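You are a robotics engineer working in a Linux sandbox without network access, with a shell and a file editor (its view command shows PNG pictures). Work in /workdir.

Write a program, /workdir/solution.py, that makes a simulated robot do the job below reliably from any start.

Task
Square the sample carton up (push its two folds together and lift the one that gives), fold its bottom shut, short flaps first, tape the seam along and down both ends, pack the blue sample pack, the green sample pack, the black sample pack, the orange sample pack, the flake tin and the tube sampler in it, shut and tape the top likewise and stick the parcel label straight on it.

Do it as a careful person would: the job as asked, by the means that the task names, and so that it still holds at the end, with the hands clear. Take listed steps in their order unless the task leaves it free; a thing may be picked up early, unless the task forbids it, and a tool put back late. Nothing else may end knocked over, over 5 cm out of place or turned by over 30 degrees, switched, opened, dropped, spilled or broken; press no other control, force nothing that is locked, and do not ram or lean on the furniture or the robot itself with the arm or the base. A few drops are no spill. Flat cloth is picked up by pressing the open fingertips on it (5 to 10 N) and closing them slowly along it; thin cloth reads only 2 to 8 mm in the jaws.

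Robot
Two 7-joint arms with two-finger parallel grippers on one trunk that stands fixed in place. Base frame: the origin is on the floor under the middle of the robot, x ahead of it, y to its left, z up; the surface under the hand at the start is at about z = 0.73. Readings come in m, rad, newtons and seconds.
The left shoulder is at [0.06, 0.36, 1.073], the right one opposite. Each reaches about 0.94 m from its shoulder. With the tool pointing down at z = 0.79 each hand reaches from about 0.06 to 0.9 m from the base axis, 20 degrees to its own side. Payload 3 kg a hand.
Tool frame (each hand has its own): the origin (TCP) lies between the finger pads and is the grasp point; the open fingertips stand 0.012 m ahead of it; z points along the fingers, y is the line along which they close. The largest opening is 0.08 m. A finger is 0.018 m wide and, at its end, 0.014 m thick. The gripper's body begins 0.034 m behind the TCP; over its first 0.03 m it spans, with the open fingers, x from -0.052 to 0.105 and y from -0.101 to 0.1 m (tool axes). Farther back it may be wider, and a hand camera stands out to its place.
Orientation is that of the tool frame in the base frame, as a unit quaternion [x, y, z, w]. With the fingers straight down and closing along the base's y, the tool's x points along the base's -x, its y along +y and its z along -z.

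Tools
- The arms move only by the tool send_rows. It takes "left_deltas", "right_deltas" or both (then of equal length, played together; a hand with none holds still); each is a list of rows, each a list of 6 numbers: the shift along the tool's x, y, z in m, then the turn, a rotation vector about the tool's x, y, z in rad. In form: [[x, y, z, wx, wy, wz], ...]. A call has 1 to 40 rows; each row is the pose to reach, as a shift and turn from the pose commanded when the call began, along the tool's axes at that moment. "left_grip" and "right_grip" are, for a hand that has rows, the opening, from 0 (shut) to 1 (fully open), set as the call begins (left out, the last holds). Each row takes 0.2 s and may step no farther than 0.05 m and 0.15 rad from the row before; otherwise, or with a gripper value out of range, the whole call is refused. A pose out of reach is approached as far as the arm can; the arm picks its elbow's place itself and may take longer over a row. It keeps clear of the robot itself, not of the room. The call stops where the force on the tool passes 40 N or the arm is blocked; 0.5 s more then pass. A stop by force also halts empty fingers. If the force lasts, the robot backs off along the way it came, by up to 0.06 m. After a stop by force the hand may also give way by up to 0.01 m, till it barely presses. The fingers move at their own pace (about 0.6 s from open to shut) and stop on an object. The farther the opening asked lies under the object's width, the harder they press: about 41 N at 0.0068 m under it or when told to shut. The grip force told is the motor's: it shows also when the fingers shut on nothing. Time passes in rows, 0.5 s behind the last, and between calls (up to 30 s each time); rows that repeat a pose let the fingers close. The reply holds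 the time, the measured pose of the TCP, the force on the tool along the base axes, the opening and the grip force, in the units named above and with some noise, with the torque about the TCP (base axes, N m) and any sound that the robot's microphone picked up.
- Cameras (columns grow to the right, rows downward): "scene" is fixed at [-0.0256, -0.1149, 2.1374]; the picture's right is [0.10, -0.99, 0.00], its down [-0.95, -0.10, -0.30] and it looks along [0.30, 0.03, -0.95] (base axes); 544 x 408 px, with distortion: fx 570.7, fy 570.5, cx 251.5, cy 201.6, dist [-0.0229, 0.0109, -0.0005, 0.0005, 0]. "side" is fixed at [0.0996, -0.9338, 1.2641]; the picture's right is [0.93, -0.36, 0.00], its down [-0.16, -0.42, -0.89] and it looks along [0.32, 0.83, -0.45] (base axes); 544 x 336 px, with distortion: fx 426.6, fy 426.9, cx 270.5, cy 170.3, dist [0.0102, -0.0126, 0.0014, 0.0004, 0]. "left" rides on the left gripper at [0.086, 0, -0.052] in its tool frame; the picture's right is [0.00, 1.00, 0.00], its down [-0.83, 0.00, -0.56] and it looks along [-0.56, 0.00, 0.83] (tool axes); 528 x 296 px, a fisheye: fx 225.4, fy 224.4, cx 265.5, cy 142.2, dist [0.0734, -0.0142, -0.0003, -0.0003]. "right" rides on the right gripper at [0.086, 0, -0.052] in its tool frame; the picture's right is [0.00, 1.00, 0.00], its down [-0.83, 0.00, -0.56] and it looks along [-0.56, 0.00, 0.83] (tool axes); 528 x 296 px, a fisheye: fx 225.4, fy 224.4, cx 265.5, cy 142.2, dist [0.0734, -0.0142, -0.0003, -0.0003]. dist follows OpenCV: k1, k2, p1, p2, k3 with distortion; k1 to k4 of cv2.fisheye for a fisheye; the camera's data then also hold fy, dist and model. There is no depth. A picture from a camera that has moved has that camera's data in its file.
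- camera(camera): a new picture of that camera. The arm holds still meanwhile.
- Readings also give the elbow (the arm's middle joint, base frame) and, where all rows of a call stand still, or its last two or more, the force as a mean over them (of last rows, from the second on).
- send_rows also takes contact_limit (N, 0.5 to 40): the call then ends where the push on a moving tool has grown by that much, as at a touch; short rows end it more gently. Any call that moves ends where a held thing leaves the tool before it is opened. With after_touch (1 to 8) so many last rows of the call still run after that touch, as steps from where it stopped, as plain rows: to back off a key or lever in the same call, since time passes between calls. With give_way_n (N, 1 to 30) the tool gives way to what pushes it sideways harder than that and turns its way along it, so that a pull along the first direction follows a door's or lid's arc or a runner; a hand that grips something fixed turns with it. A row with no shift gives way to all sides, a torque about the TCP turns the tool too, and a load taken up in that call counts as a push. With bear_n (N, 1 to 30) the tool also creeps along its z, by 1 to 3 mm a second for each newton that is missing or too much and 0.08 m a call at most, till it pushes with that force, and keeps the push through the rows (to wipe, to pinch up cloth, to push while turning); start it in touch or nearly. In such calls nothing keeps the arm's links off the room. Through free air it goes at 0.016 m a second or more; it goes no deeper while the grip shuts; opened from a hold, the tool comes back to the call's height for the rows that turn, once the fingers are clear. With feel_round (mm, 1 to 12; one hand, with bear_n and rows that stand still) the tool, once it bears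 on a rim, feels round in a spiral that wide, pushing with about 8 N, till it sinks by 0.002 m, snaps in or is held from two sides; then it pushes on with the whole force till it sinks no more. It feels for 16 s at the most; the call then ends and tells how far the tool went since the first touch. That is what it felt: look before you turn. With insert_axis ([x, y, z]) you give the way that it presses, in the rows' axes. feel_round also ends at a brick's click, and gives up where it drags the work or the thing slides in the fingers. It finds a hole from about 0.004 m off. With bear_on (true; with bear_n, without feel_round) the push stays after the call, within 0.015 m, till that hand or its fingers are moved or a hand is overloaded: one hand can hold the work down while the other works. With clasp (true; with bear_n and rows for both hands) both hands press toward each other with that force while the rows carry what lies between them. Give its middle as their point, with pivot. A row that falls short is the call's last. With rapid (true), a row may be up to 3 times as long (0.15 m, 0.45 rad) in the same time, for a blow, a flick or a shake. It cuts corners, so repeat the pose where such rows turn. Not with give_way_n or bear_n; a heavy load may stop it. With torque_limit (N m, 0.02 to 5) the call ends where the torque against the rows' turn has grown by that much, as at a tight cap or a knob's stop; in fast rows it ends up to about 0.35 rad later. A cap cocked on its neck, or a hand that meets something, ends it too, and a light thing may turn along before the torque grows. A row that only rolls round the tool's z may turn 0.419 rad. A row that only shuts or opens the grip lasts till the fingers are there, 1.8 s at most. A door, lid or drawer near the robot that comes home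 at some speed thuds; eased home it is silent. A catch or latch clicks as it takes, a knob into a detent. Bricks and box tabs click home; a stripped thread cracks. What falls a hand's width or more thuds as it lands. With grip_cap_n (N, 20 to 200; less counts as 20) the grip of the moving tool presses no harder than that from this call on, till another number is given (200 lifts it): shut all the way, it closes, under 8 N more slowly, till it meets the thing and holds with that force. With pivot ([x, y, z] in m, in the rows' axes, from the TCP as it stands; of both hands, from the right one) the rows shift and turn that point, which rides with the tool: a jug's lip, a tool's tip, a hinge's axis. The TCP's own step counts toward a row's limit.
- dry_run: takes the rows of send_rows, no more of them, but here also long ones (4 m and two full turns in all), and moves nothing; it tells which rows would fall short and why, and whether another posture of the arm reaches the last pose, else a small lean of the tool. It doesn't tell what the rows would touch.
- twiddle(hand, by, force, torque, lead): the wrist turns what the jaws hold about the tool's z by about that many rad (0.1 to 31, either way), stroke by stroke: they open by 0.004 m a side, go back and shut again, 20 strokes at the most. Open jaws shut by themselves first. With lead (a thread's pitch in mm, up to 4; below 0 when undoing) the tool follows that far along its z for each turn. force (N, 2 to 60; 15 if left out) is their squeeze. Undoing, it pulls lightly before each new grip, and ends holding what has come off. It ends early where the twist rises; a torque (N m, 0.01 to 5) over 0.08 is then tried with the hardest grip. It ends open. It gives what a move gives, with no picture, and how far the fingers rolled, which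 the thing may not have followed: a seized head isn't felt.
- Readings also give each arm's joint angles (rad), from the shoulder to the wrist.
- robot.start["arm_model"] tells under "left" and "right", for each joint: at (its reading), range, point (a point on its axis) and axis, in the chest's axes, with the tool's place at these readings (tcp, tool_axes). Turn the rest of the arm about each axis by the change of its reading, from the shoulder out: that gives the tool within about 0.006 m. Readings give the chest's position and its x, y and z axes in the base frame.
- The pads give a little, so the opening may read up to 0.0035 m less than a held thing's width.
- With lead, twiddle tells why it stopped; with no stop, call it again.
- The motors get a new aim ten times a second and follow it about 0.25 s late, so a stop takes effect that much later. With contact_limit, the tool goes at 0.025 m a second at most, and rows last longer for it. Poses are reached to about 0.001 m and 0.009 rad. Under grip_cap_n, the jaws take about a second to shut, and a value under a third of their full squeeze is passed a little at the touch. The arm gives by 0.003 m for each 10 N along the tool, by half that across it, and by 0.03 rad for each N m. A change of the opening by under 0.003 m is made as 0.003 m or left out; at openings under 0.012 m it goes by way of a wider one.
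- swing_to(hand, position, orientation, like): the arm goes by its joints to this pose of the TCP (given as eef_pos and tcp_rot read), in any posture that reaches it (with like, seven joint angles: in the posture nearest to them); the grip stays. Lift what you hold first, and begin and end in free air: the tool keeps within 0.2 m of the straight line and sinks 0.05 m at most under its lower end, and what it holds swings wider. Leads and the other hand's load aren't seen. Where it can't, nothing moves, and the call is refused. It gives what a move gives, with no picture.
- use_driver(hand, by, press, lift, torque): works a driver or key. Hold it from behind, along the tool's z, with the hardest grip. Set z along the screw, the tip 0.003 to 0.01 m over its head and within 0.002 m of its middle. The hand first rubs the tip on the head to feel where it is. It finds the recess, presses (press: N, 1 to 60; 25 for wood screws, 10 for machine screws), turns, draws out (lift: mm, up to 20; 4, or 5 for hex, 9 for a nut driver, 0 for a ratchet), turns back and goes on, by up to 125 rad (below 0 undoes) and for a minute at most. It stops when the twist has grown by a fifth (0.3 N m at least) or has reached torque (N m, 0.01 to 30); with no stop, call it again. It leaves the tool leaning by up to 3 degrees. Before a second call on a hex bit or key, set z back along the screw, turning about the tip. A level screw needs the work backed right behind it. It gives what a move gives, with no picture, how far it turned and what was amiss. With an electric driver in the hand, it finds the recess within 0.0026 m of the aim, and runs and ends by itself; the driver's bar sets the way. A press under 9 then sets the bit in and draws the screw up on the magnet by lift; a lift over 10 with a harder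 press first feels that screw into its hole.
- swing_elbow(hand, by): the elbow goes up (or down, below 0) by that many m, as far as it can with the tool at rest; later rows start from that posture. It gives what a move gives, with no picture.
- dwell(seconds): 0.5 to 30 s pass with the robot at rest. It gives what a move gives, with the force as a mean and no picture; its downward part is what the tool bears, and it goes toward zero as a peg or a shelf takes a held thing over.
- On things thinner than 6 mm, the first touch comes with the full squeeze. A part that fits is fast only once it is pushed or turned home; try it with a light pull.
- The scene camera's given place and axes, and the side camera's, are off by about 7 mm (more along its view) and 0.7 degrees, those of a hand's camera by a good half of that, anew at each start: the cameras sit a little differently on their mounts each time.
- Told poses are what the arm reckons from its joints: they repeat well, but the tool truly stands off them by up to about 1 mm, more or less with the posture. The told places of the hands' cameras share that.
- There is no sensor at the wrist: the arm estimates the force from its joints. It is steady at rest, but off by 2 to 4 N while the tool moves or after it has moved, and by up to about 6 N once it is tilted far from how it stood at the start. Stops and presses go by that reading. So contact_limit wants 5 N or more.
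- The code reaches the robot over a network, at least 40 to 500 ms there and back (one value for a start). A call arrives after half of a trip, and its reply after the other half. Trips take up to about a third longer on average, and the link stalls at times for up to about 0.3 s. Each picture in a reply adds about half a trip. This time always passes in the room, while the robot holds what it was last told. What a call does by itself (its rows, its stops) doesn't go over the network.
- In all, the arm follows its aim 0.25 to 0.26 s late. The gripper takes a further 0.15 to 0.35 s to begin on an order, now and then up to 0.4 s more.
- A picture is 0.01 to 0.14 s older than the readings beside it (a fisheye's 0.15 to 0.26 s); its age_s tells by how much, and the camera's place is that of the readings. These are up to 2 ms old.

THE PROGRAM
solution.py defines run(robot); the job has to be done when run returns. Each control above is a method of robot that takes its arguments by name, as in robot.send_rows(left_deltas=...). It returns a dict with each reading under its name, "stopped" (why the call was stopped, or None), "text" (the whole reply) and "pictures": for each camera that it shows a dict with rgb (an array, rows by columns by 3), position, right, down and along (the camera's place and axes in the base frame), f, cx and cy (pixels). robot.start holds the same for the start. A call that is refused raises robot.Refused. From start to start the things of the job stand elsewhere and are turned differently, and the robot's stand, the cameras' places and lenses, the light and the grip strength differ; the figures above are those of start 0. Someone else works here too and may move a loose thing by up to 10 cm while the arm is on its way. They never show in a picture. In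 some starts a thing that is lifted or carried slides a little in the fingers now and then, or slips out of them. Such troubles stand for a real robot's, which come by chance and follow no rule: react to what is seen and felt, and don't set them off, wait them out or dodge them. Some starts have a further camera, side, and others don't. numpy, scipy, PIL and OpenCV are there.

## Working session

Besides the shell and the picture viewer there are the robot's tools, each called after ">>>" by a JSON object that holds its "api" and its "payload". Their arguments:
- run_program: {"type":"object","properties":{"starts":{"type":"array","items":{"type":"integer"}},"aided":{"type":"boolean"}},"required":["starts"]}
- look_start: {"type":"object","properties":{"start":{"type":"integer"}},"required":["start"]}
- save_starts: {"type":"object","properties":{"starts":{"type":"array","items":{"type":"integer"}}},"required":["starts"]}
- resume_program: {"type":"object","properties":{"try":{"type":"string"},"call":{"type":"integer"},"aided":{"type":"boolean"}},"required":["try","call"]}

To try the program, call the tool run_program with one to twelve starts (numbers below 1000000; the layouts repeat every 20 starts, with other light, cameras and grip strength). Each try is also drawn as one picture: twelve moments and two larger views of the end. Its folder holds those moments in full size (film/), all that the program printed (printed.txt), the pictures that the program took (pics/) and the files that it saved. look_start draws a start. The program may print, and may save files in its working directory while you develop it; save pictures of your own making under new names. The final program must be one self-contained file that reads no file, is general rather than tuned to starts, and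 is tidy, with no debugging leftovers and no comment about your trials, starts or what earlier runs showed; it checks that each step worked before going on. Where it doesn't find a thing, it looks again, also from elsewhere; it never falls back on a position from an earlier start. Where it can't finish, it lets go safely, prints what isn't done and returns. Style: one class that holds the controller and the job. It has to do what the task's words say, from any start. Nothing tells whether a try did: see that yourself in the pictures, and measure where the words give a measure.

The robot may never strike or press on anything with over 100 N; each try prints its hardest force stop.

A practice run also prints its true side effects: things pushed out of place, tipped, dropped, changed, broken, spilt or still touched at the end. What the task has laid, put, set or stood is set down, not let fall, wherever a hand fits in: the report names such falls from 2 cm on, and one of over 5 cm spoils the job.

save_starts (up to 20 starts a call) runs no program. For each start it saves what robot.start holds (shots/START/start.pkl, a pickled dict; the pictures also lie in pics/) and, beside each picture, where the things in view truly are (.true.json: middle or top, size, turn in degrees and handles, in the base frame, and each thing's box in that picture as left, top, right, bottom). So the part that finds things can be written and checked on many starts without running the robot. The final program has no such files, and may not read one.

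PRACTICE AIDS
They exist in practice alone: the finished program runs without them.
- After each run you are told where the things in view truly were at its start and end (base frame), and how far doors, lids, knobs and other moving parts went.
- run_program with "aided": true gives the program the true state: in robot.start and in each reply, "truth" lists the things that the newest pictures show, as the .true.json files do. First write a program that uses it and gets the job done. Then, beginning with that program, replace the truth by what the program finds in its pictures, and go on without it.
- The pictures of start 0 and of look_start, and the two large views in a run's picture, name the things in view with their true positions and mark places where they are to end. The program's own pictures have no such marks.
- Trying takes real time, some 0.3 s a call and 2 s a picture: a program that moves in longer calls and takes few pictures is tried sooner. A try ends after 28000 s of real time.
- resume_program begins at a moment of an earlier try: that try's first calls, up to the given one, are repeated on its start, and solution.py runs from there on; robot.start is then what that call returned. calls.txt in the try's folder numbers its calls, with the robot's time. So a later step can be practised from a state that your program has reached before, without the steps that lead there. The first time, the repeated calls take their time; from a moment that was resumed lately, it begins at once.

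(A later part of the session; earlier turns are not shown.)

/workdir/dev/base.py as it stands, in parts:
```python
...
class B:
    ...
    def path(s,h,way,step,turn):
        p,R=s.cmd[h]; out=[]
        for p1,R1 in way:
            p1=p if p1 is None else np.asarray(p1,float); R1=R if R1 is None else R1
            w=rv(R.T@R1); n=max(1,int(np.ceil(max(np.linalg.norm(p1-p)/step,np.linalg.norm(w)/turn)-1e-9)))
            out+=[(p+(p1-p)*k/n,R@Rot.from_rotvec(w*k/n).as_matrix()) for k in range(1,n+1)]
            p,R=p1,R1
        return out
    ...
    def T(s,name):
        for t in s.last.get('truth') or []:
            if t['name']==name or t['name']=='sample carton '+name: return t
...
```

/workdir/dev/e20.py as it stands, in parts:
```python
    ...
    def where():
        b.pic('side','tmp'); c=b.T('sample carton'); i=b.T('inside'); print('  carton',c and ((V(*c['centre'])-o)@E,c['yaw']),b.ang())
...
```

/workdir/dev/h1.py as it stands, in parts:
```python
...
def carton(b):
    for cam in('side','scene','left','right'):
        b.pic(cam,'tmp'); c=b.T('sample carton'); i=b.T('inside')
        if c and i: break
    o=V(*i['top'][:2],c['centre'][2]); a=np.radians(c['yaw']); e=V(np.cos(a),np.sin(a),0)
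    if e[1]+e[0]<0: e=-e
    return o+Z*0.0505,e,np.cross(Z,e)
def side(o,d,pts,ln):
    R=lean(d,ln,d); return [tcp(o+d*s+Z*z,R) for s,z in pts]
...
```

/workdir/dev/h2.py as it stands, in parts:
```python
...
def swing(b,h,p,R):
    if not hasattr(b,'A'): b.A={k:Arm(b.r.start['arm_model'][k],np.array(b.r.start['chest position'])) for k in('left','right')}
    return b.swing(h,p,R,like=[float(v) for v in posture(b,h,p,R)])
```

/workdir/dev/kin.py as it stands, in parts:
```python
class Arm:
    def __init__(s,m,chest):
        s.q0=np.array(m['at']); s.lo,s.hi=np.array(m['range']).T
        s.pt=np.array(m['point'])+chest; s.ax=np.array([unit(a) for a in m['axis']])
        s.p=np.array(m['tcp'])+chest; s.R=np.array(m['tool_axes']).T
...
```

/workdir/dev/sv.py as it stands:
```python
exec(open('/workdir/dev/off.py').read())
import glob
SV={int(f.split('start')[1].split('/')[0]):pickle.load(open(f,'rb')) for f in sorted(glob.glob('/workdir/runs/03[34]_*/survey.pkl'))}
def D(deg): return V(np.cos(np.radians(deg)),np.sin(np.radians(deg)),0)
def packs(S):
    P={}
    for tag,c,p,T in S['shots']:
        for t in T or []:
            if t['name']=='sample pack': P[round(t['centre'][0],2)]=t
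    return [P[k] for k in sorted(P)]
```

```bash
mkdir -p /workdir/src; cd /workdir/src; cat > p0_head.py <<'E'
"""Set up, pack, tape and label the sample carton with two arms and their hand cameras."""
import cv2
import numpy as np
from scipy.spatial.transform import Rotation

X, Y, Z = np.eye(3)
HANDS = ('left', 'right')

# Sizes of the things of the job, in metres.
TABLE = 0.73
LENGTH, WIDTH, WALL, FLAP, CARD = 0.23, 0.16, 0.101, 0.08, 0.0033
BOARD = 0.011
FEEDER = 0.075
LABEL = (0.114, 0.076)
PACK = (0.103, 0.056, 0.023)

# Colours as log(red / green), log(blue / green), taken from those of the table top.
CARD_HUE, WHITE_HUE = (0.32, -0.19), (0.16, 0.06)
GOODS = (('blue sample pack', PACK, (-0.2, 0.55)),
         ('green sample pack', PACK, (-0.42, -0.11)),
         ('black sample pack', PACK, None),
         ('orange sample pack', PACK, (0.72, -0.62)),
         ('flake tin', (0.08, 0.056, 0.024), WHITE_HUE),
         ('tube sampler', (0.106, 0.045, 0.033), WHITE_HUE))

# Tool frame: the fingertips' lead over the TCP, the hand camera's place and line of sight.
TIP = 0.012
EYE, SIGHT = np.array([0.086, 0.0, -0.052]), np.array([-0.56, 0.0, 0.828])


class Stuck(Exception):
    """A step of the job could not be done."""


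def vec(*values):
    return np.array(values, float)


def unit(v):
    return v / np.linalg.norm(v, axis=-1, keepdims=True)


def heading(degrees):
    return vec(np.cos(np.radians(degrees)), np.sin(np.radians(degrees)), 0)


def bearing(v):
    return np.degrees(np.arctan2(v[1], v[0]))


def wrap(angle, period=360):
    return (angle + period / 2) % period - period / 2


def spin(axis, degrees):
    return Rotation.from_rotvec(unit(axis) * np.radians(degrees)).as_matrix()


def rotvec(matrix):
    return Rotation.from_matrix(matrix).as_rotvec()


def frame(z, x):
    """Axes with the given z, and x as near to the given one as can be."""
    z = unit(z)
    x = unit(x - z * (x @ z))
    return np.column_stack([x, np.cross(z, x), z])


def lean(toward, degrees, camera):
    """A tool that points down, its wrist leaning to one side, its camera on the given side."""
    angle = np.radians(degrees)
    return frame(-Z * np.cos(angle) - toward * np.sin(angle), camera)


def at_tips(point, axes):
    return point - axes[:, 2] * TIP, axes


def block(middle, axes, size):
    """A box as five rows: its middle, its three axes and its half sizes."""
    return np.array([middle, *axes, np.asarray(size) / 2])


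def level_block(x, y, yaw, foot, size):
    along = heading(yaw)
    return block(vec(x, y, foot + size[2] / 2), (along, np.cross(Z, along), Z), size)


def carton_blocks(middle, along, across, up, corner, upper, lower):
    """The walls and flaps of the carton. Flap angles go round from the long side at -across."""
    slant = along * np.cos(np.radians(corner)) + across * np.sin(np.radians(corner))
    square = across * np.cos(np.radians(corner)) - along * np.sin(np.radians(corner))
    sides = ((along, -across, -slant * WIDTH, LENGTH), (slant, -square, along * LENGTH, WIDTH),
             (along, across, slant * WIDTH, LENGTH), (slant, square, -along * LENGTH, WIDTH))
    blocks = []
    for (run, out, offset, length), *angles in zip(sides, upper, lower):
        centre = middle + offset / 2
        blocks.append(block(centre + out * CARD / 2, (run, out, up), (length + CARD, CARD, WALL)))
        hinge = WALL / 2 - (CARD if length == WIDTH else 0)
        for end, angle in zip((up, -up), np.radians(angles)):
            reach = end * np.cos(angle) - out * np.sin(angle)
            face = out * np.cos(angle) + end * np.sin(angle)
            blocks.append(block(centre + end * hinge + reach * FLAP / 2 + face * CARD / 2,
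                                (run, face, reach), (length - CARD, CARD, FLAP)))
    return np.array(blocks)


def lying_carton(x, y, yaw, corner):
    """The carton on its long wall, whose middle is at x, y."""
    along, angle = heading(yaw), np.radians(corner)
    middle = vec(x, y, TABLE + CARD) + (along * np.cos(angle) + Z * np.sin(angle)) * WIDTH / 2
    return carton_blocks(middle, along, Z, np.cross(Z, along), corner, [0] * 4, [0] * 4)


def meets(eye, rays, blocks):
    """Which of the rays from the eye meet any of the blocks."""
    start = np.einsum('bij,bj->bi', blocks[:, 1:4], eye - blocks[:, 0])
    step = np.einsum('bij,nj->nbi', blocks[:, 1:4], rays) + 1e-12
    one, other = (-blocks[:, 4] - start) / step, (blocks[:, 4] - start) / step
    enter, leave = np.minimum(one, other).max(2), np.maximum(one, other).min(2)
    return ((enter < leave) & (leave > 0)).any(1)


E
cat > p2_see.py <<'E'
    # ------------------------------------------------------------------ seeing

    def read_picture(self, name, picture):
        """A picture with its colours told from the table top's, and a mask of what is free to see."""
        rgb = cv2.GaussianBlur(picture['rgb'].astype(np.float32), (0, 0), 0.6)
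        log = np.log(rgb + 8)
        hue = np.dstack([log[..., 0] - log[..., 1], log[..., 2] - log[..., 1]])
        rows, columns = np.indices(hue.shape[:2])
        free = np.ones(hue.shape[:2], bool)
        if name in HANDS:
            aside, below = np.abs(columns - picture['cx']), rows - picture['cy']
            fingers = (below > 0.26 * picture['f']) & (aside > (self.opening(name) - 0.01) * 4.8 * picture['f'])
            free = ~fingers & (np.hypot(aside, below) < 1.12 * picture['f'])
        green = free & (np.abs(hue - (-0.16, -0.11)) < (0.11, 0.13)).all(2) & (rgb[..., 1] > 45)
        if green.mean() > 0.06 or name not in self.table_hue:
            self.table_hue[name] = np.median(hue[green], 0) if green.any() else vec(-0.16, -0.11)
        level = np.median(rgb[..., 1][green]) if green.any() else 110
        return dict(picture, name=name, free=free, hue=(hue - self.table_hue[name]).astype(np.float32),
                    light=log[..., 1] - np.float32(np.log(level + 8)))

    def camera_pose(self, view, mount=None):
        """A camera's place and axes, put right by what is known of how it sits on its mount."""
        mount = self.mount.get(view['name'], np.zeros(6)) if mount is None else mount
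        axes = np.column_stack([view['right'], view['down'], view['along']])
        return view['position'] + axes @ mount[:3], axes @ Rotation.from_rotvec(mount[3:]).as_matrix()

    def project(self, view, points, mount=None):
        eye, axes = self.camera_pose(view, mount)
        x, y, z = np.moveaxis((points - eye) @ axes, -1, 0)
        k = view['dist']
        if view.get('model') == 'fisheye':
            radius = np.hypot(x, y) + 1e-12
            angle = np.minimum(np.arctan2(radius, z), 1.5)
            scale = angle * np.polyval([*k[3::-1], 1], angle ** 2) / radius
        else:
            z = np.maximum(z, 0.01)
            scale = np.polyval([k[1], k[0], 1], (x * x + y * y) / z ** 2) / z
        return np.stack([view['cx'] + view['f'] * x * scale, view['cy'] + view['fy'] * y * scale], -1)

    @staticmethod
    def sample(image, pixels):
        flat = pixels.reshape(-1, pixels.shape[-2], 2).astype(np.float32)
        values = cv2.remap(image.astype(np.float32), flat, None, cv2.INTER_LINEAR)
        return values.reshape(pixels.shape[:-1] + image.shape[2:])

    def values_at(self, views, measure, points):
        """A measure of the pictures at points in the room, and whether any picture shows them."""
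        total = seen = 0
        for view in views:
            pixels = self.project(view, points)
            free = self.sample(view['free'], pixels) > 0.99
            total, seen = total + free * self.sample(measure(view), pixels), seen + free
        return total / np.maximum(seen, 1), seen > 0

    @staticmethod
    def hued(view, hue, spread):
        return np.exp(-((view['hue'] - np.float32(hue)) ** 2).sum(2) / (2 * spread ** 2))

    def brown(self, view):
        """1 on card, wood and all that is redder, 0 on the table top."""
        return np.clip(view['hue'] @ vec(*CARD_HUE) / (vec(*CARD_HUE) ** 2).sum(), 0, 1)

    def search(self, views, measure, height, size, around, reach, yaws, step=0.003, rim=0.012):
        """The place and turn at which a level rectangle holds most of a measure, and its rim least."""
        span = np.arange(0, reach + np.hypot(*size[:2]) / 2 + rim, step)
        span = np.r_[-span[:0:-1], span]
        grid = np.stack(np.broadcast_arrays(around[0] + span, around[1] + span[:, None], height), -1)
        values, seen = self.values_at(views, measure, grid)
        layers = np.dstack([values * seen, seen]).astype(np.float32)
        inner = tuple(2 * int(s / step / 2) + 1 for s in size[:2])
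        outer = tuple(n + 2 * int(round(rim / step)) for n in inner)
        middle, best = len(span) // 2, (-np.inf, None)
        for yaw in yaws:
            turned = cv2.warpAffine(layers, cv2.getRotationMatrix2D((middle, middle), yaw, 1), layers.shape[:2])
            inside = cv2.boxFilter(turned, -1, inner, normalize=False)
            border = cv2.boxFilter(turned, -1, outer, normalize=False) - inside
            score = inside[..., 0] / np.prod(inner) - border[..., 0] / np.maximum(border[..., 1], 1)
            score[np.hypot(span, span[:, None]) > reach] = -np.inf
            row, column = np.unravel_index(score.argmax(), score.shape)
            if score[row, column] > best[0]:
                place = around[:2] + (heading(yaw) * span[column] + heading(yaw + 90) * span[row])[:2]
                best = (score[row, column], vec(*place, yaw))
        return best

    def outline_points(self, view, blocks, mount, spacing):
        """Points on the blocks' outline in a view: block, place in it, pixel, and the way out there."""
        owners, places, runs = [], [], []
        for owner, halves in enumerate(blocks[:, 4]):
            for axis in np.flatnonzero(halves > spacing / 2):
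                count = int(2 * halves[axis] / spacing)
                edge = [(t, a, b) for t in (2 * np.arange(count) + 1) / count - 1 for a in (-1, 1) for b in (-1, 1)]
                places.append(np.roll(edge, axis, 1))
                owners += [owner] * len(edge)
                runs += [blocks[owner, 1 + axis]] * len(edge)
        owners, places, runs = np.array(owners), np.vstack(places), np.array(runs)
        points = self.block_points(blocks, owners, places)
        eye = self.camera_pose(view, mount)[0]
        aside = np.cross(unit(points - eye), runs)
        slanted = np.linalg.norm(aside, axis=1) > 0.3
        aside = unit(aside + 1e-9)
        one, other = (meets(eye, points + aside * gap - eye, blocks) for gap in (0.0002, -0.0002))
        aside *= np.where(one, -1, 1)[:, None]
        keep = slanted & (one != other) & ~meets(eye, points + aside * 0.007 - eye, blocks)
        pixels, ahead, beside = (self.project(view, (points + shift)[keep], mount)
                                 for shift in (0, runs * 0.001, aside * 0.001))
        out = unit(ahead - pixels + 1e-12) @ [[0, 1], [-1, 0]]
        out *= np.sign(((beside - pixels) * out).sum(1, keepdims=True))
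        return owners[keep], places[keep], pixels, out

    @staticmethod
    def block_points(blocks, owners, places):
        return blocks[owners, 0] + np.einsum('ni,nij->nj', places * blocks[owners, 4], blocks[owners, 1:4])

    def edge_offsets(self, view, image, pixels, out, reach):
        """How far out from each pixel the image steps down, how high the step is, and if it can be seen."""
        offsets = np.arange(-reach - 2, reach + 2.01, 0.5)
        lines = pixels[:, None] + offsets[:, None] * out[:, None]
        sideways = (out @ [[0, 1], [-1, 0]])[:, None]
        profile = np.mean([self.sample(image, lines + sideways * s) for s in (-1.2, 0, 1.2)], 0)
        free = self.sample(view['free'], lines).min(1) > 0.99
        steps = sum(profile[:, 4 - k:-4 - k] - profile[:, 4 + k:len(offsets) - 4 + k] for k in (1, 2, 3, 4)) / 4
        offsets = offsets[4:-4]
        peak = np.clip((steps * np.exp(-(offsets / reach) ** 2 / 2)).argmax(1), 1, len(offsets) - 2)
        near = np.abs(offsets - offsets[peak, None]) < 1.6
        height = np.where(near, steps, 0).max(1)
        weights = near * np.maximum(steps - 0.6 * height[:, None], 0) + 1e-9
        return weights @ offsets / weights.sum(1), height, free

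    def fit(self, views, measure, shape, start, spread, reaches=(8, 5, 3, 2), spacing=0.008, calibrate=False):
        """Fit the outline of shape(*values) to the edges of a measure of the pictures.

        Gives the values, and the share of the outline in view that lies on such an edge.
        With calibrate, the cameras' seats on their mounts are fitted too.
        """
        names = sorted({view['name'] for view in views})
        count = len(start)
        prior = np.concatenate([start] + [np.zeros(6) if calibrate else self.mount[name] for name in names])
        spread = np.r_[spread, ([0.004] * 3 + [0.007] * 3) * len(names) * calibrate]
        values, images, share = prior.copy(), [measure(view) for view in views], 0

        def mount(view, trial):
            return trial[count:].reshape(-1, 6)[names.index(view['name'])]

        for reach in reaches:
            blocks, found, shown = shape(*values[:count]), [], 0
            for view, image in zip(views, images):
                owners, places, pixels, out = self.outline_points(view, blocks, mount(view, values), spacing)
                if len(owners):
                    offsets, heights, free = self.edge_offsets(view, image, pixels, out, reach)
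                    good = free & (heights > 0.2)
                    shown += free.sum()
                    found.append((view, owners[good], places[good], (pixels + offsets[:, None] * out)[good], out[good]))
            if sum(len(entry[1]) for entry in found) < 6:
                return values[:count], 0

            def misses(trial):
                blocks = shape(*trial[:count])
                return np.concatenate([((self.project(view, self.block_points(blocks, owners, places), mount(view, trial))
                                         - edge) * out).sum(1) for view, owners, places, edge, out in found])

            miss = misses(values)
            nudges = np.eye(len(spread), len(values)) * spread[:, None] * 0.01
            slopes = np.column_stack([misses(values + nudge) - miss for nudge in nudges]) * 100
            away, change = (values - prior)[:len(spread)] / spread, np.zeros(len(spread))
            for width in np.geomspace(reach, max(reach / 5, 0.5), 6):
                weighted = slopes.T / (1 + ((miss + slopes @ change) / width) ** 2) ** 2
                change = -np.linalg.solve(weighted @ slopes + np.eye(len(spread)), weighted @ miss + away)
            values[:len(spread)] += change * spread
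            share = (np.abs(miss + slopes @ change) < 1.2).sum() / max(shown, 1)
        if calibrate:
            self.mount.update(zip(names, values[count:].reshape(-1, 6)))
        return values[:count], share

E
cat > /workdir/dev/fake.py <<'E'
exec(open('/workdir/dev/sv.py').read())
import os
src=open('/workdir/src/p0_head.py').read()+'class F:\n    def __init__(s): s.mount={h:np.zeros(6) for h in HANDS}; s.table_hue={}\n    def opening(s,h): return 0.08\n'+open('/workdir/src/p2_see.py').read()
if os.path.exists('/workdir/src/p3_find.py'): src+=open('/workdir/src/p3_find.py').read()
exec(compile(src,'src','exec'))
def draw(f,view,blocks,sc=2,col=(0,255,255),im=None):
    if im is None: im=cv2.resize(view['rgb'][...,::-1],None,fx=sc,fy=sc,interpolation=cv2.INTER_CUBIC)
    for u,v in f.outline_points(view,blocks,None,0.005)[2]:
        u,v=int(round((u+.5)*sc-.5)),int(round((v+.5)*sc-.5))
        if 0<=u<im.shape[1] and 0<=v<im.shape[0]: im[v,u]=col
    return im
E
cat > /tmp/a.py <<'E'
exec(open('/workdir/dev/fake.py').read())
for k,S in SV.items():
    f=F(); W={(tag,c):f.read_picture(c,p) for tag,c,p,_ in S['shots'] if c in HANDS}; c=S['truth']['sample carton']; t=vec(*c['centre'][:2],c['yaw'])
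    t0=time.time(); sc,g=f.search([W['c','left'],W['c','right']],f.brown,0.738,(0.393,0.262),vec(0.5,0),0.3,range(0,180,3),step=0.005,rim=0.015)
    yaw=g[2]+180*round((t[2]-g[2])/180); x0=vec(*(g[:2]-heading(yaw)[:2]*0.08),yaw,2); t1=time.time()
    print(k,'search %.2f'%sc,(x0[:3]-t).round(3),'%.1fs'%(t1-t0))
    for tags in ([0,'c'],[0,1,2,3,'c']):
        f.mount={h:np.zeros(6) for h in HANDS}; vs=[v for (tag,c),v in W.items() if tag in tags]
        x,sh=f.fit(vs,f.brown,lying_carton,x0,[0.02,0.02,5,0.01],reaches=(9,6,4,3,2,2),calibrate=True)
        print('   ',((x[:3]-t)*[1000,1000,1]).round(1),'%.2f'%sh,*[(f.mount[h]*1000).round(1) for h in HANDS],'%.1fs'%(time.time()-t1)); t1=time.time()
    if k==8: cv2.imwrite('v/a.png',np.vstack([draw(f,W['c',h],lying_carton(*x),2.5)[:560,250:1100] for h in HANDS]))
E
cd /workdir; python3 /tmp/a.py
```

```text
0 search 0.71 [ 0.004 -0.001  1.   ] 0.1s
    [-1.7 -0.3 -0.1] 0.93 [-2.2 -3.2 10.8 -3.4 -2.5 -5.8] [ 4.3 -5.2  9.6 -5.8  4.1  4.1] 0.4s
    [-1.4  0.2  0.1] 0.85 [-2.2 -3.9 10.5 -4.5 -1.1 -7.2] [ 3.5 -2.6 10.2 -3.2  5.9  0.8] 0.8s
9 search 0.73 [0.003 0.001 1.   ] 0.1s
    [-1.3 -0.6  0.1] 0.90 [-3.  -4.9  6.9  5.1 -6.4  6. ] [  3.2  -6.2   2.6  -2.    2.2 -10.9] 0.4s
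    [-1.7 -0.5  0.3] 0.88 [-4.4 -8.6  5.9 -5.9 -4.5  7.7] [  2.3  -5.7   2.5  -2.3   5.7 -14.5] 0.8s
12 search 0.73 [-0.     0.002  1.   ] 0.1s
    [-2.   0.1  0.2] 0.94 [-0.6  0.8  5.6 -4.5 -5.3 -4.3] [ 3.  -5.6 12.8 -3.7 -2.1 -0.7] 0.3s
    [-1.1 -0.1  0.2] 0.87 [-0.6  3.   3.9 -2.9 -3.6 -1.7] [ 2.3 -4.3 13.  -2.6 -1.9 -1.7] 0.8s
13 search 0.80 [ 0.005 -0.009  1.   ] 0.1s
    [-1.7 -0.8  0.3] 0.97 [-1.1 -8.3  2.6 -0.7 -5.3 -2.3] [ 0.5 -6.7 -3.2 -3.8  6.6 -1.8] 0.4s
    [-0.7 -1.8  0.3] 0.87 [-1.8 -7.8  1.7 -3.8 -5.2  3.5] [ 0.1 -6.6 -2.6 -7.5  6.5 -3.6] 0.9s
17 search 0.77 [ 0.002 -0.005 -1.   ] 0.1s
    [-3.  -0.6 -0.1] 0.93 [-2.  -2.8  3.6 -4.  -1.8  3.4] [ 3.8 -2.4 10.3 -6.8 -1.8  0.3] 0.4s
    [-3.1 -1.7 -0.1] 0.81 [-1.2 -2.4  3.5 -6.  -4.8  4.4] [ 3.5 -3.7  9.2 -7.7 -0.9  0.8] 0.9s
4 search 0.72 [ 0.003  0.004 -1.   ] 0.1s
    [ 0.8 -0.9 -0.1] 0.85 [  0.    8.2 -14.1   5.1   3.4   5.9] [ 1.4  1.1 -4.7  8.2  3.7 -6.6] 0.3s
    [ 1.8 -1.4 -0.1] 0.81 [ -0.1   7.1 -14.5  -0.2   5.7   3.6] [ 0.8 -0.7 -4.9  2.   2.1 -4.1] 0.8s
5 search 0.86 [-0.001 -0.001  0.   ] 0.1s
    [-1.1 -0.3 -0.4] 0.94 [-2.3  0.9 -2.5 -5.9 -1.5  4.1] [ 3.3 -1.7  5.4 -3.1 -3.8  1.8] 0.4s
    [-1.1  0.4 -0.1] 0.90 [ -3.4  -2.5  -3.6 -13.9   2.2   2. ] [ 0.6 -0.8  5.1 -4.4  3.3 -3.8] 0.8s
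8 search 0.74 [-0.001  0.001  0.   ] 0.1s
    [-2.  -0.7 -0.2] 0.89 [ 3.  -3.1  7.4 -1.3 -3.8  1.6] [ 2.  -5.3  7.6 -8.4  5.4  5.7] 0.3s
    [-2.6 -1.4 -0.2] 0.83 [ 1.1 -4.8  6.6 -8.  -1.8  5.6] [ 3.2 -6.6  6.3 -9.4  4.8  5.4] 0.8s
```

View /workdir/v/a.png

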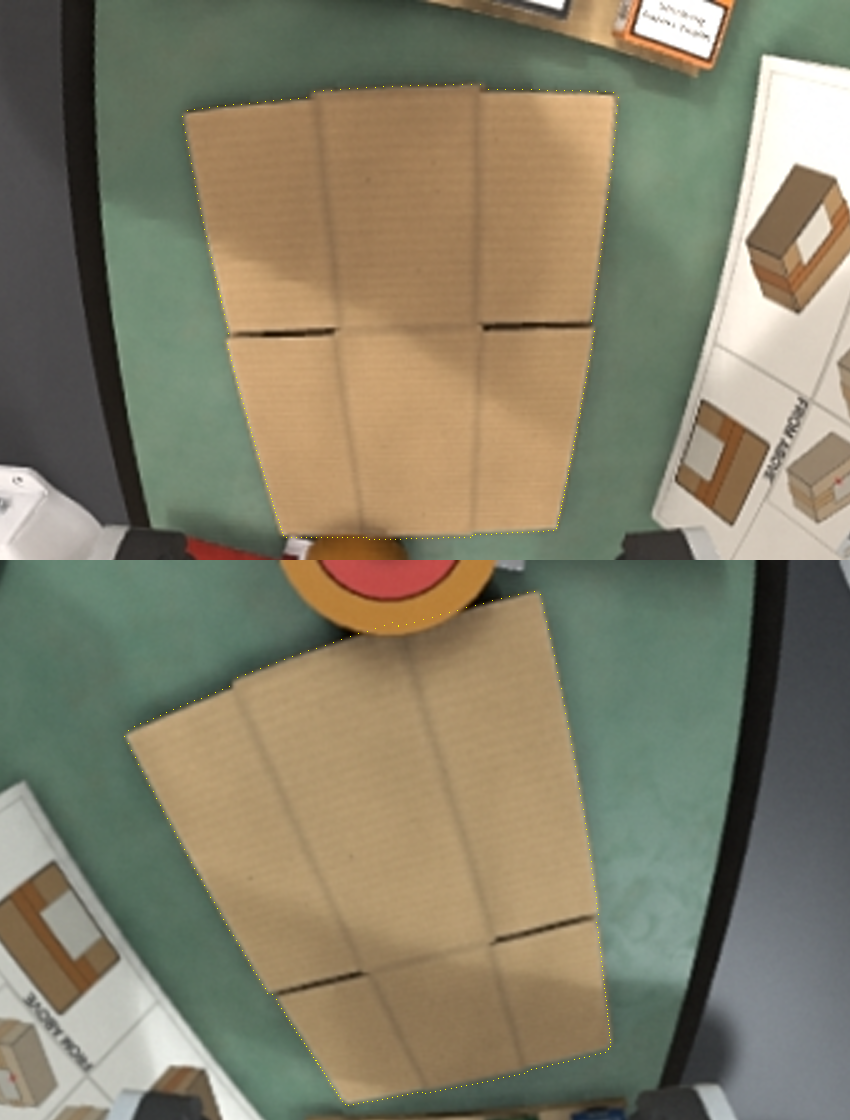

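```bash
cd /workdir; python3 - <<'E'
s=open('src/p2_see.py').read()
a=s.index("        profile = np.mean([self.sample(image"); b=s.index("    def fit(")
s=s[:a]+'''        profile, bright = (np.mean([self.sample(layer, lines + sideways * s) for s in (-1.2, 0, 1.2)], 0)
                           for layer in (image, np.exp(view['light'])))
        free = self.sample(view['free'], lines).min(1) > 0.99
        steps, sharp = (sum(line[:, 4 - k:-4 - k] - line[:, 4 + k:len(offsets) - 4 + k] for k in (1, 2, 3, 4)) / 4
                        for line in (profile, profile * bright))
        offsets = offsets[4:-4]
        peak = (steps * np.exp(-(offsets / reach) ** 2 / 2)).argmax(1)
        near = np.abs(offsets - offsets[peak, None]) < 1.6
        # Hue alone puts an edge too far toward its darker side; weighted by brightness it does not.
        weights = near * (np.maximum(sharp - 0.6 * (sharp * near).max(1, keepdims=True), 0) + 1e-6)
        return weights @ offsets / weights.sum(1), (steps * near).max(1), free

'''+s[b:]
s=s.replace("(vec(*CARD_HUE) ** 2).sum(), 0, 1)","(vec(*CARD_HUE) ** 2).sum(), 0, 1.2)")
open('src/p2_see.py','w').write(s)
E
cat > /tmp/a.py <<'E'
exec(open('/workdir/dev/fake.py').read())
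M=[]
for k,S in SV.items():
    f=F(); W={(tag,c):f.read_picture(c,p) for tag,c,p,_ in S['shots'] if c in HANDS}; c=S['truth']['sample carton']; t=vec(*c['centre'][:2],c['yaw'])
    x0=vec(*t,2)+[0.004,-0.005,1,0]
    for tags in ([0,'c'],[0,1,2,3,'c']):
        f.mount={h:np.zeros(6) for h in HANDS}; vs=[v for (tag,c),v in W.items() if tag in tags]
        x,sh=f.fit(vs,f.brown,lying_carton,x0,[0.02,0.02,5,0.01],reaches=(9,6,4,3,2,2),calibrate=True)
        print('%2d'%k,((x[:3]-t)*[1000,1000,1]).round(1),'%.2f'%sh,*[(f.mount[h]*1000).round(1) for h in HANDS]); M.append([*f.mount.values()])
print((np.mean(M,(0,1))*1000).round(1),(np.std(M,(0,1))*1000).round(1))
E
python3 /tmp/a.py
```

```text
 0 [-0.3 -0.   0. ] 0.90 [ -0.3  -1.5   9.4   1.5  -1.3 -10.8] [ 2.2 -4.2  9.2 -7.9  4.9  3.8]
 0 [-0.5 -0.3  0.1] 0.81 [ -0.6  -1.2   9.6   3.   -1.2 -11.3] [ 0.6 -2.1 10.3 -2.9  9.   2.8]
 9 [ 0.2 -0.8  0.3] 0.84 [-1.8 -3.7  5.4  6.8 -4.8  3. ] [  0.5  -3.8   2.2   0.    4.  -11. ]
 9 [-0.5 -0.5  0.3] 0.86 [-3.3 -5.9  4.8  1.6 -2.6  3.6] [  0.6  -4.1   2.4  -0.2   5.7 -12.3]
12 [-0.7  0.3  0.3] 0.92 [ 1.2  2.9  3.9  0.1 -5.4 -6.6] [ 1.2 -5.4 11.8 -5.5 -2.2  0.3]
12 [-0.3 -0.8  0.4] 0.86 [ 0.2  2.7  3.9 -3.2 -3.3 -5.7] [-0.9 -2.9 13.1 -1.9  0.7 -1.4]
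13 [ 0.3 -0.4  0.4] 0.92 [ 0.3 -6.2  0.6  3.5 -2.8 -6.9] [-2.2 -5.  -4.  -4.8  8.7 -2.7]
13 [ 0.  -1.6  0.3] 0.91 [-0.2 -5.2  1.   3.5 -5.2 -1.5] [-1.7 -7.2 -3.  -9.9  8.8 -2.9]
17 [-1.7 -0.7  0. ] 0.94 [-0.5 -3.2  1.8 -6.6 -0.6  1. ] [ 1.6 -1.4  8.5 -4.2 -1.   2.4]
17 [-1.6 -1.3 -0. ] 0.91 [ 0.7 -2.9  2.3 -6.7 -4.2  1.3] [ 1.9 -2.7  7.9 -5.7 -2.   3.5]
 4 [ 2.6 -0.5  0.1] 0.89 [  2.9   7.1 -14.9   2.7   2.6   2.7] [-2.2  1.8 -5.   7.6  5.5 -3.5]
 4 [ 2.  -0.3 -0. ] 0.84 [  1.9   4.4 -15.1  -3.3   3.9   3. ] [-0.7 -0.7 -5.8  1.6  4.2 -3.4]
 5 [ 0.2 -0.2 -0.3] 0.92 [-0.5  2.2 -3.9 -3.7 -1.7  0.8] [-0.  -1.7  3.8 -2.9 -0.3  3.6]
 5 [-0.5  0.4 -0.1] 0.93 [ -1.1  -1.5  -4.1 -10.9  -0.3  -1. ] [-0.6 -0.2  4.4 -0.5  2.1  1.4]
 8 [-0.4 -1.  -0.1] 0.89 [ 4.4 -2.1  6.1 -0.3 -2.3 -1.1] [-0.9 -3.4  6.  -3.2  6.9  8.2]
 8 [-1.1 -1.6 -0.1] 0.88 [ 2.4 -3.5  5.7 -5.2 -0.8  3. ] [ 0.2 -5.4  5.8 -7.4  6.4  7.6]
[ 0.2 -2.1  2.6 -2.   1.  -0.9] [1.6 3.2 6.7 4.5 4.3 5.3]
```

```bash
cd /workdir; sed -i 's/(\[0.004\] \* 3 + \[0.007\] \* 3)/[0.003, 0.003, 0.007, 0.006, 0.006, 0.006]/' src/p2_see.py
cat > src/p3_find.py <<'E'
    # ------------------------------------------------------------------ finding things

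    def foreign(self, view):
        """1 on whatever has neither the table top's colour nor that of wood and card."""
        return 1 - np.maximum(self.hued(view, CARD_HUE, 0.13), self.hued(view, (0, 0), 0.07))

    def red(self, view):
        return np.clip((view['hue'][..., 0] - 0.45) / 0.3, 0, 1) * np.clip((view['hue'][..., 1] + 0.35) / 0.2, 0, 1)

    def white(self, view):
        return np.clip(view['light'] / 0.4, 0, 1.2) * self.hued(view, WHITE_HUE, 0.2)

    def goods_colour(self, view, name, hue):
        if hue is None:
            return np.clip(-(view['light'] + 0.35) / 0.4, 0, 1) * self.hued(view, WHITE_HUE, 0.17)
        if hue == WHITE_HUE:
            return self.white(view) + self.red(view) * (1 if 'tube' in name else -2)
        size = np.linalg.norm(hue)
        along, aside = view['hue'] @ (vec(*hue) / size), view['hue'] @ (vec(-hue[1], hue[0]) / size)
        least = max(vec(*CARD_HUE) @ hue / size + 0.05, 0.1)
        return np.clip((along - least) / 0.15, 0, 1) * np.exp(-(aside / 0.2) ** 2 / 2)

    def find_goods(self, views, item, around, reach, foot=TABLE + BOARD):
        """Place and turn of one of the goods, or None."""
        name, size, hue = item
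        score, guess = self.search(views, lambda view: (self.foreign(view) + self.goods_colour(view, name, hue)) / 2,
                                   foot + size[2], size, around, reach, range(0, 180, 5), rim=0.009)
        place, share = self.fit(views, self.foreign, lambda *pose: level_block(*pose, foot, size)[None],
                                guess, (0.005, 0.005, 4), (4, 3, 2), spacing=0.005)
        return place, score, share

E
cat > dev/cal.py <<'E'
exec(open('/workdir/dev/fake.py').read())
def calib(k):
    S=SV[k]; f=F(); W={(tag,c):f.read_picture(c,p) for tag,c,p,_ in S['shots'] if c in HANDS}; c=S['truth']['sample carton']; t=vec(*c['centre'][:2],c['yaw'])
    f.fit([v for (tag,c),v in W.items() if tag in (0,'c')],f.brown,lying_carton,vec(*t,2),[0.02,0.02,5,0.01],reaches=(9,6,4,3,2,2),calibrate=True)
    return S,f,W
E
cat > /tmp/a.py <<'E'
exec(open('/workdir/dev/cal.py').read())
for k in SV:
    S,f,W=calib(k); T=S['truth']; tr=packs(S)+[T['flake tin'],T['tube sampler']]
    for tag in (1,3):
        o=[]
        for it,t in zip(GOODS,tr):
            p,sc,sh=f.find_goods([W[tag,'left']],it,vec(*T['sample board']['centre']),0.22); a=heading(t['yaw']+90); d=vec(*p[:2],0)-vec(*t['centre'][:2],0)
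            o.append('%4.0f%4.0f%3.0f %2.0f %2.0f'%(d@a*1000,d@np.cross(Z,a)*1000,wrap(p[2]-t['yaw']-90,180),sc*100,sh*99))
        print('%2d'%k,tag,'|'.join(o))
E
time python3 /tmp/a.py
```

```text
 0 1   -1   2  1 58 82|   3 -87 -0 37 47|   2   1 -0 55 47|  -0   3  1 48 65|  -1  -4  1 85 57|  -4  -2  0 64 89
 0 3   -0  -1  1 57 79|  -2  -2  0 48 85|  -1  -2  1 42 75|   1  -0  1 44 67|   2  -0  0 82 83|  -0  -0  1 83 98
 9 1    1  -0 -0 53 86|   3 -87  0 37 55|   3   1  0 58 55|   0   4 -2 43 76|  -0  -3  0 82 61|  -1   1 -1 67 87
 9 3    2   0 -0 63 85|   0   1 -1 58 68|   1   1  0 58 69|   1  89  0 37 69|   1   1 -2 83 68|  -1   2  0 83 77
12 1   -3  -0 -0 44 75|   0 -87 -4 37 41|   1   1 -4 51 41|  -2   2  0 46 74|  -1  -5  0 83 64|  -3  -3 -1 68 99
12 3    2   1 -0 61 81|   7  -1  1 52 76|   2   1  1 52 70|   3   1 -0 44 65| 164   8  0 85 72|  -2   2  0 78 99
13 1   -4   3  0 50 98|  -1   4  0 38 73|   3   3 -1 55 50|  -1   5 -0 39 86|  -4  -6  1 81 61|  -5  -1 -0 61 99
13 3    1  -0  0 66 82|  -0  -1 -0 56 75|   2  -0  1 53 71|   2 264  0 36 82| 166   7  2 83 73|  -0   2  1 74 67
17 1   -1   1 -1 43 74|   3 -87 -1 37 54|   3   0 -1 55 54|  -3   4 -3 44 74| 167   5 -1 77 59|  -1  -1 -1 66 98
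17 3    3   4 -0 58 66|   2   3  1 56 86|   1   2 -1 53 92|   1   2  1 47 81|  -1   2 -1 81 65|  -2   2  0 77 93
 4 1   -1   2 -2 48 74|  -0  -3 -2 42 68|   2   2  2 48 45|  -1  17  2 39 30| 169   5 -3 81 60|  -1  -0 -0 61 93
 4 3   -1   2  0 53 95|  -3  -1  1 54 75|  -3  -1 -2 54 62|  -4  87 -2 36 62| 168   5  0 80 46|   1  -1 -0 73 99
 5 1    2  -1 -0 58 74|  -0 -89 -1 39 57|  -0  -1 -1 55 57|   1  -0  1 49 69|   2  -3  1 86 60|  -1   0 -1 70 98
 5 3    2  -1 -0 60 91|   1   0  1 54 80|   2   1  0 57 84|   2   1 -1 56 65| 165   8  0 84 77|  -1   1  0 81 98
 8 1   -1   2 -0 55 71|   2 -86 -0 38 62|   3   2 -0 50 62|  -1   3  1 47 76| 164   3 -0 76 48|  -4  -1 -0 63 98
 8 3    2   0 -0 60 66|   1  -0 -0 54 65|   2   2  0 54 82|   2   1 -0 54 63| 164   7  1 86 74|  -3   3  0 82 84
real	0m9.473s
user	0m9.361s
sys	0m0.167s
```

```bash
cd /workdir; cat > /tmp/a.py <<'E'
exec(open('/workdir/dev/cal.py').read())
def gun(x,y,yaw,l0,l1,w,h,cx,cy,r,z):
    a=heading(yaw); b=np.cross(Z,a); o=vec(x,y,0.759)
    return np.array([block(o+a*(l0+l1)/2,(a,b,Z),(l1-l0,w,h))]+[block(o+a*cx+b*cy+Z*z,(heading(t),heading(t+90),Z),(2*r,0.398*r,0.001)) for t in np.arange(8)*22.5])
R=[]
for k in SV:
    S,f,W=calib(k); T=S['truth']; g=T['red tape gun']; vs=[W[t,'right'] for t in (0,1,2,3)]
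    x0=vec(*g['handles'][0][:2],g['yaw'],-0.06,0.06,0.024,0.028,0.118,0.026,0.037,0.025)
    x,sh=f.fit(vs,f.red,gun,x0,[1e-5,1e-5,0.3]+[0.005]*8,reaches=(6,4,3,2,2),spacing=0.006); R.append(x[3:])
    l=T['parcel label']; sc,gs=f.search([W[3,'right']],f.white,0.805,LABEL,vec(*l['centre'])+0.05,0.2,range(0,180,5))
    p,s2=f.fit([W[3,'right']],f.white,lambda *q: level_block(*q,0.8045,(*LABEL,0.001))[None],gs,(0.005,0.005,4),(4,3,2))
    print(k,(x[3:]*1000).round(1),'%.2f'%sh,'| label %.2f %.2f'%(sc,s2),((p[:2]-l['centre'][:2])*1000).round(1),round(wrap(p[2]-l['yaw']-90,180),1))
    if k==8: cv2.imwrite('v/a.png',np.hstack([draw(f,W[t,'right'],gun(*x),2)[:500,250:850] for t in (1,3)]))
print(np.median(R,0))
E
time python3 /tmp/a.py
```

```text
0 [-55.6  70.7  20.3  25.6 130.   26.1  35.7  23.4] 0.91 | label 0.87 0.86 [0.1 0.1] 0.1
9 [-55.5  72.2  20.   27.  130.4  25.7  35.3  23.2] 0.90 | label 0.91 0.74 [ 1.4 -0.5] -0.1
12 [-56.   68.1  23.2  19.  130.7  27.8  35.7  21.9] 0.72 | label 0.93 0.84 [ 0.6 -1.2] -0.2
13 [-55.7  71.6  21.8  19.8 130.7  25.2  36.   21.6] 0.66 | label 0.88 0.96 [ 0.3 -1.1] -0.1
17 [-58.5  70.3  22.7  23.1 129.5  25.8  35.3  22. ] 0.65 | label 0.94 0.94 [ 0.1 -2. ] -0.4
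4 [-55.2  72.1  20.9  24.8 131.2  26.2  36.   25.1] 0.90 | label 0.89 0.72 [0.4 1.1] -0.4
5 [-59.5  69.8  22.3  16.2 129.2  27.   36.3  20.1] 0.67 | label 0.91 0.96 [-1.7 -2.1] -0.4
8 [-56.9  70.3  21.7  32.  130.6  24.9  35.8  22.7] 0.73 | label 0.90 0.96 [ 0.4 -1.8] -0.0
[-0.0558  0.0705  0.0217  0.0239  0.1305  0.0259  0.0357  0.0224]
real	0m6.318s
user	0m5.460s
sys	0m0.208s
```

View /workdir/v/a.png

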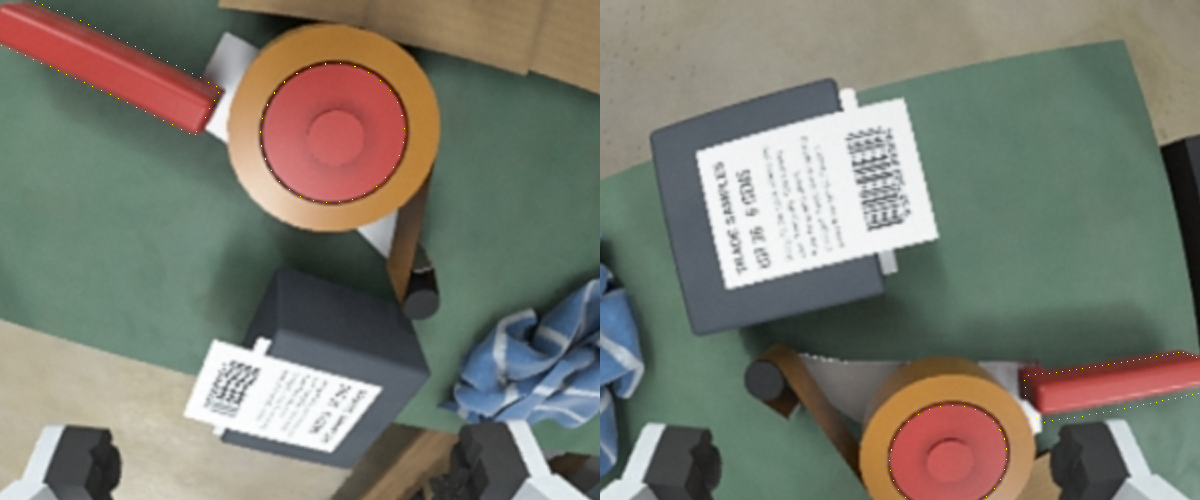

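```bash
cd /workdir
cut -c1-210 runs/003_start6/printed.txt | sed 's/err\[[^]]*\]//g; s/TR \[//; s/o0.0[0-9]*//g' | grep -v '^   !' | awk '/^  /{print substr($0,1,60); next}{print}' | tail -34; cat dev/e3.py
```

```text
  ('c back wall', 178.0), ('c right wall', 2.0), ('c left wa
push5 t=17.4 | l p[0.4528 0.0879 0.7442]  0.1d F[ 0.1  0.2 -0.2]  | r p[ 0.4612 -0.3214  0.7457]  0.1d F[-1.2 -0.9  2.4] 
  ('c back wall', 178.0), ('c right wall', 2.0), ('c left wa
push6 t=18.6 | l p[0.4528 0.0879 0.7442]  0.1d F[ 0.   0.2 -0.4]  | r p[ 0.4609 -0.3192  0.7456]  0.1d F[-1.1 -1.9  3.2] 
  ('c back wall', 178.0), ('c right wall', 2.0), ('c left wa
push7 t=19.8 | l p[0.4527 0.0884 0.744 ]  0.3d F[-0.3  3.3 -0.2]  | r p[ 0.4607 -0.3184  0.7456]  0.1d F[-1.  -3.7  3.1] 
  ('c back wall', 178.0), ('c right wall', 2.0), ('c left wa
push8 t=20.9 | l p[0.4527 0.0889 0.744 ]  0.3d F[-0.6  4.4  0.4]  | r p[ 0.4605 -0.3177  0.7455]  0.1d F[-0.6 -6.1  3.4] 
  ('c back wall', 178.0), ('c right wall', 2.0), ('c left wa
push9 t=22.1 | l p[0.4527 0.0901 0.7442]  0.4d F[-1.3  6.3  1.2]  | r p[ 0.4611 -0.3163  0.7456]  0.1d F[ -0.6 -10.6   3.5] 
  ('c back wall', 178.0), ('c right wall', 2.0), ('c left wa
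push10 t=23.3 | l p[0.4527 0.0904 0.7442]  0.6d F[-1.2  7.   1.3]  | r p[ 0.4606 -0.316   0.7456]  0.1d F[ -0.6 -13.    4.3] 
  ('c back wall', 178.0), ('c right wall', 2.0), ('c left wa
th3 t=24.9 | l p[0.4527 0.0906 0.7442]  0.6d F[-1.4  7.7  1.6]  | r p[ 0.4602 -0.3155  0.7531]  0.3d F[ -1.1 -12.    1.5] 
  ('c back wall', 178.0), ('c right wall', 2.0), ('c left wa
th6 t=26.3 | l p[0.4527 0.0906 0.7442]  0.5d F[-1.2  7.8  1.4]  | r p[ 0.4604 -0.3152  0.762 ]  0.4d F[ -1.7 -11.5   1.5] 
  ('c back wall', 178.0), ('c right wall', 2.0), ('c left wa
th10 t=27.7 | l p[0.4528 0.0908 0.7442]  0.5d F[-1.2  8.3  1.6]  | r p[ 0.46   -0.3139  0.7728]  0.4d F[ -0.4 -15.    2.3] 
  ('c back wall', 178.0), ('c right wall', 2.0), ('c left wa
th15 t=29.1 | l p[0.4525 0.0916 0.7442]  0.6d F[-1.4 10.2  2.7]  | r p[ 0.46   -0.3119  0.7868]  0.4d F[  0.4 -17.2   2.8] 
  ('c back wall', 178.0), ('c right wall', 2.0), ('c left wa
th22 t=30.9 | l p[0.4525 0.0913 0.744 ]  0.4d F[-1.4  9.3  1. ]  | r p[ 0.4601 -0.3021  0.8058]  0.2d F[  0.1 -10.2   2. ] 
  ('c back wall', 155.8), ('c right wall', 24.2), ('c left w
th30 t=32.5 | l p[0.4524 0.0911 0.7438]  0.5d F[-1.2  8.8  0.6]  | r p[ 0.459  -0.2924  0.8264]  0.1d F[ 0.4 -9.5  3.9] 
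  ('c back wall', 147.5), ('c right wall', 32.5), ('c left w
th45 t=34.7 | l p[0.4527 0.0906 0.7434]  0.5d F[-0.8  7.4  0. ]  | r p[ 0.4577 -0.2665  0.8599]  0.1d F[-0.3 -7.   4.9] 
  ('c back wall', 131.9), ('c right wall', 48.1), ('c left w
th60 t=37.1 | l p[0.4546 0.0937 0.7481]  2.6d F[-3.2 20.2 11.3]  | r p[ 0.4549 -0.2372  0.885 ]  0.5d F[ -1.4 -16.2   4.4] 
  ('c back wall', 116.3), ('c right wall', 63.7), ('c left w
th75 t=39.3 | l p[0.4538 0.0896 0.7451]  1.5d F[-0.9  6.6  3.9]  | r p[ 0.4523 -0.1947  0.9012]  0.3d F[-0.6 -8.9  5.7] 
  ('c back wall', 81.4), ('c right wall', 98.6), ('c left wa
STOP stopped in row 6 (left hand): the force on the tool passed its limit at 56 N (the readings are from after the stop); the commanded pose is now the measured one
th90 t=41.1 | l p[0.4434 0.0779 0.7483]  13.5d F[ -6.9 -10.6   0.9]  | r p[ 0.4485 -0.1748  0.9007]  0.0d F[-0.9  0.3  1.5] 
  ('c back wall', 68.4), ('c right wall', 111.6), ('c left w
def run(robot):
    b=B(robot)
    b.pic('side'); b.tr('wall','carton')
    b.go('left',b.cmd['left'][0]+V(0,0.02,0.01),step=0.005,hold=3); b.tr('left wall')
    b.go('left',b.cmd['left'][0]+V(0,0.05,0.08),step=0.02,hold=3); b.tr('left wall'); b.rep('a')
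    for k in range(6):
        b.go('right',b.cmd['right'][0]+V(0,-0.012,0),step=0.004,hold=3); b.rep('b',['right']); b.tr('left wall')
    b.go('right',b.cmd['right'][0]+V(0,-0.05,0.1))
    for k in range(3):
        b.take(robot.dwell(seconds=10)); b.tr('left wall')
    b.pic('side','s1'); print([t for t in b.last['truth'] if 'carton' in t['name']])
```

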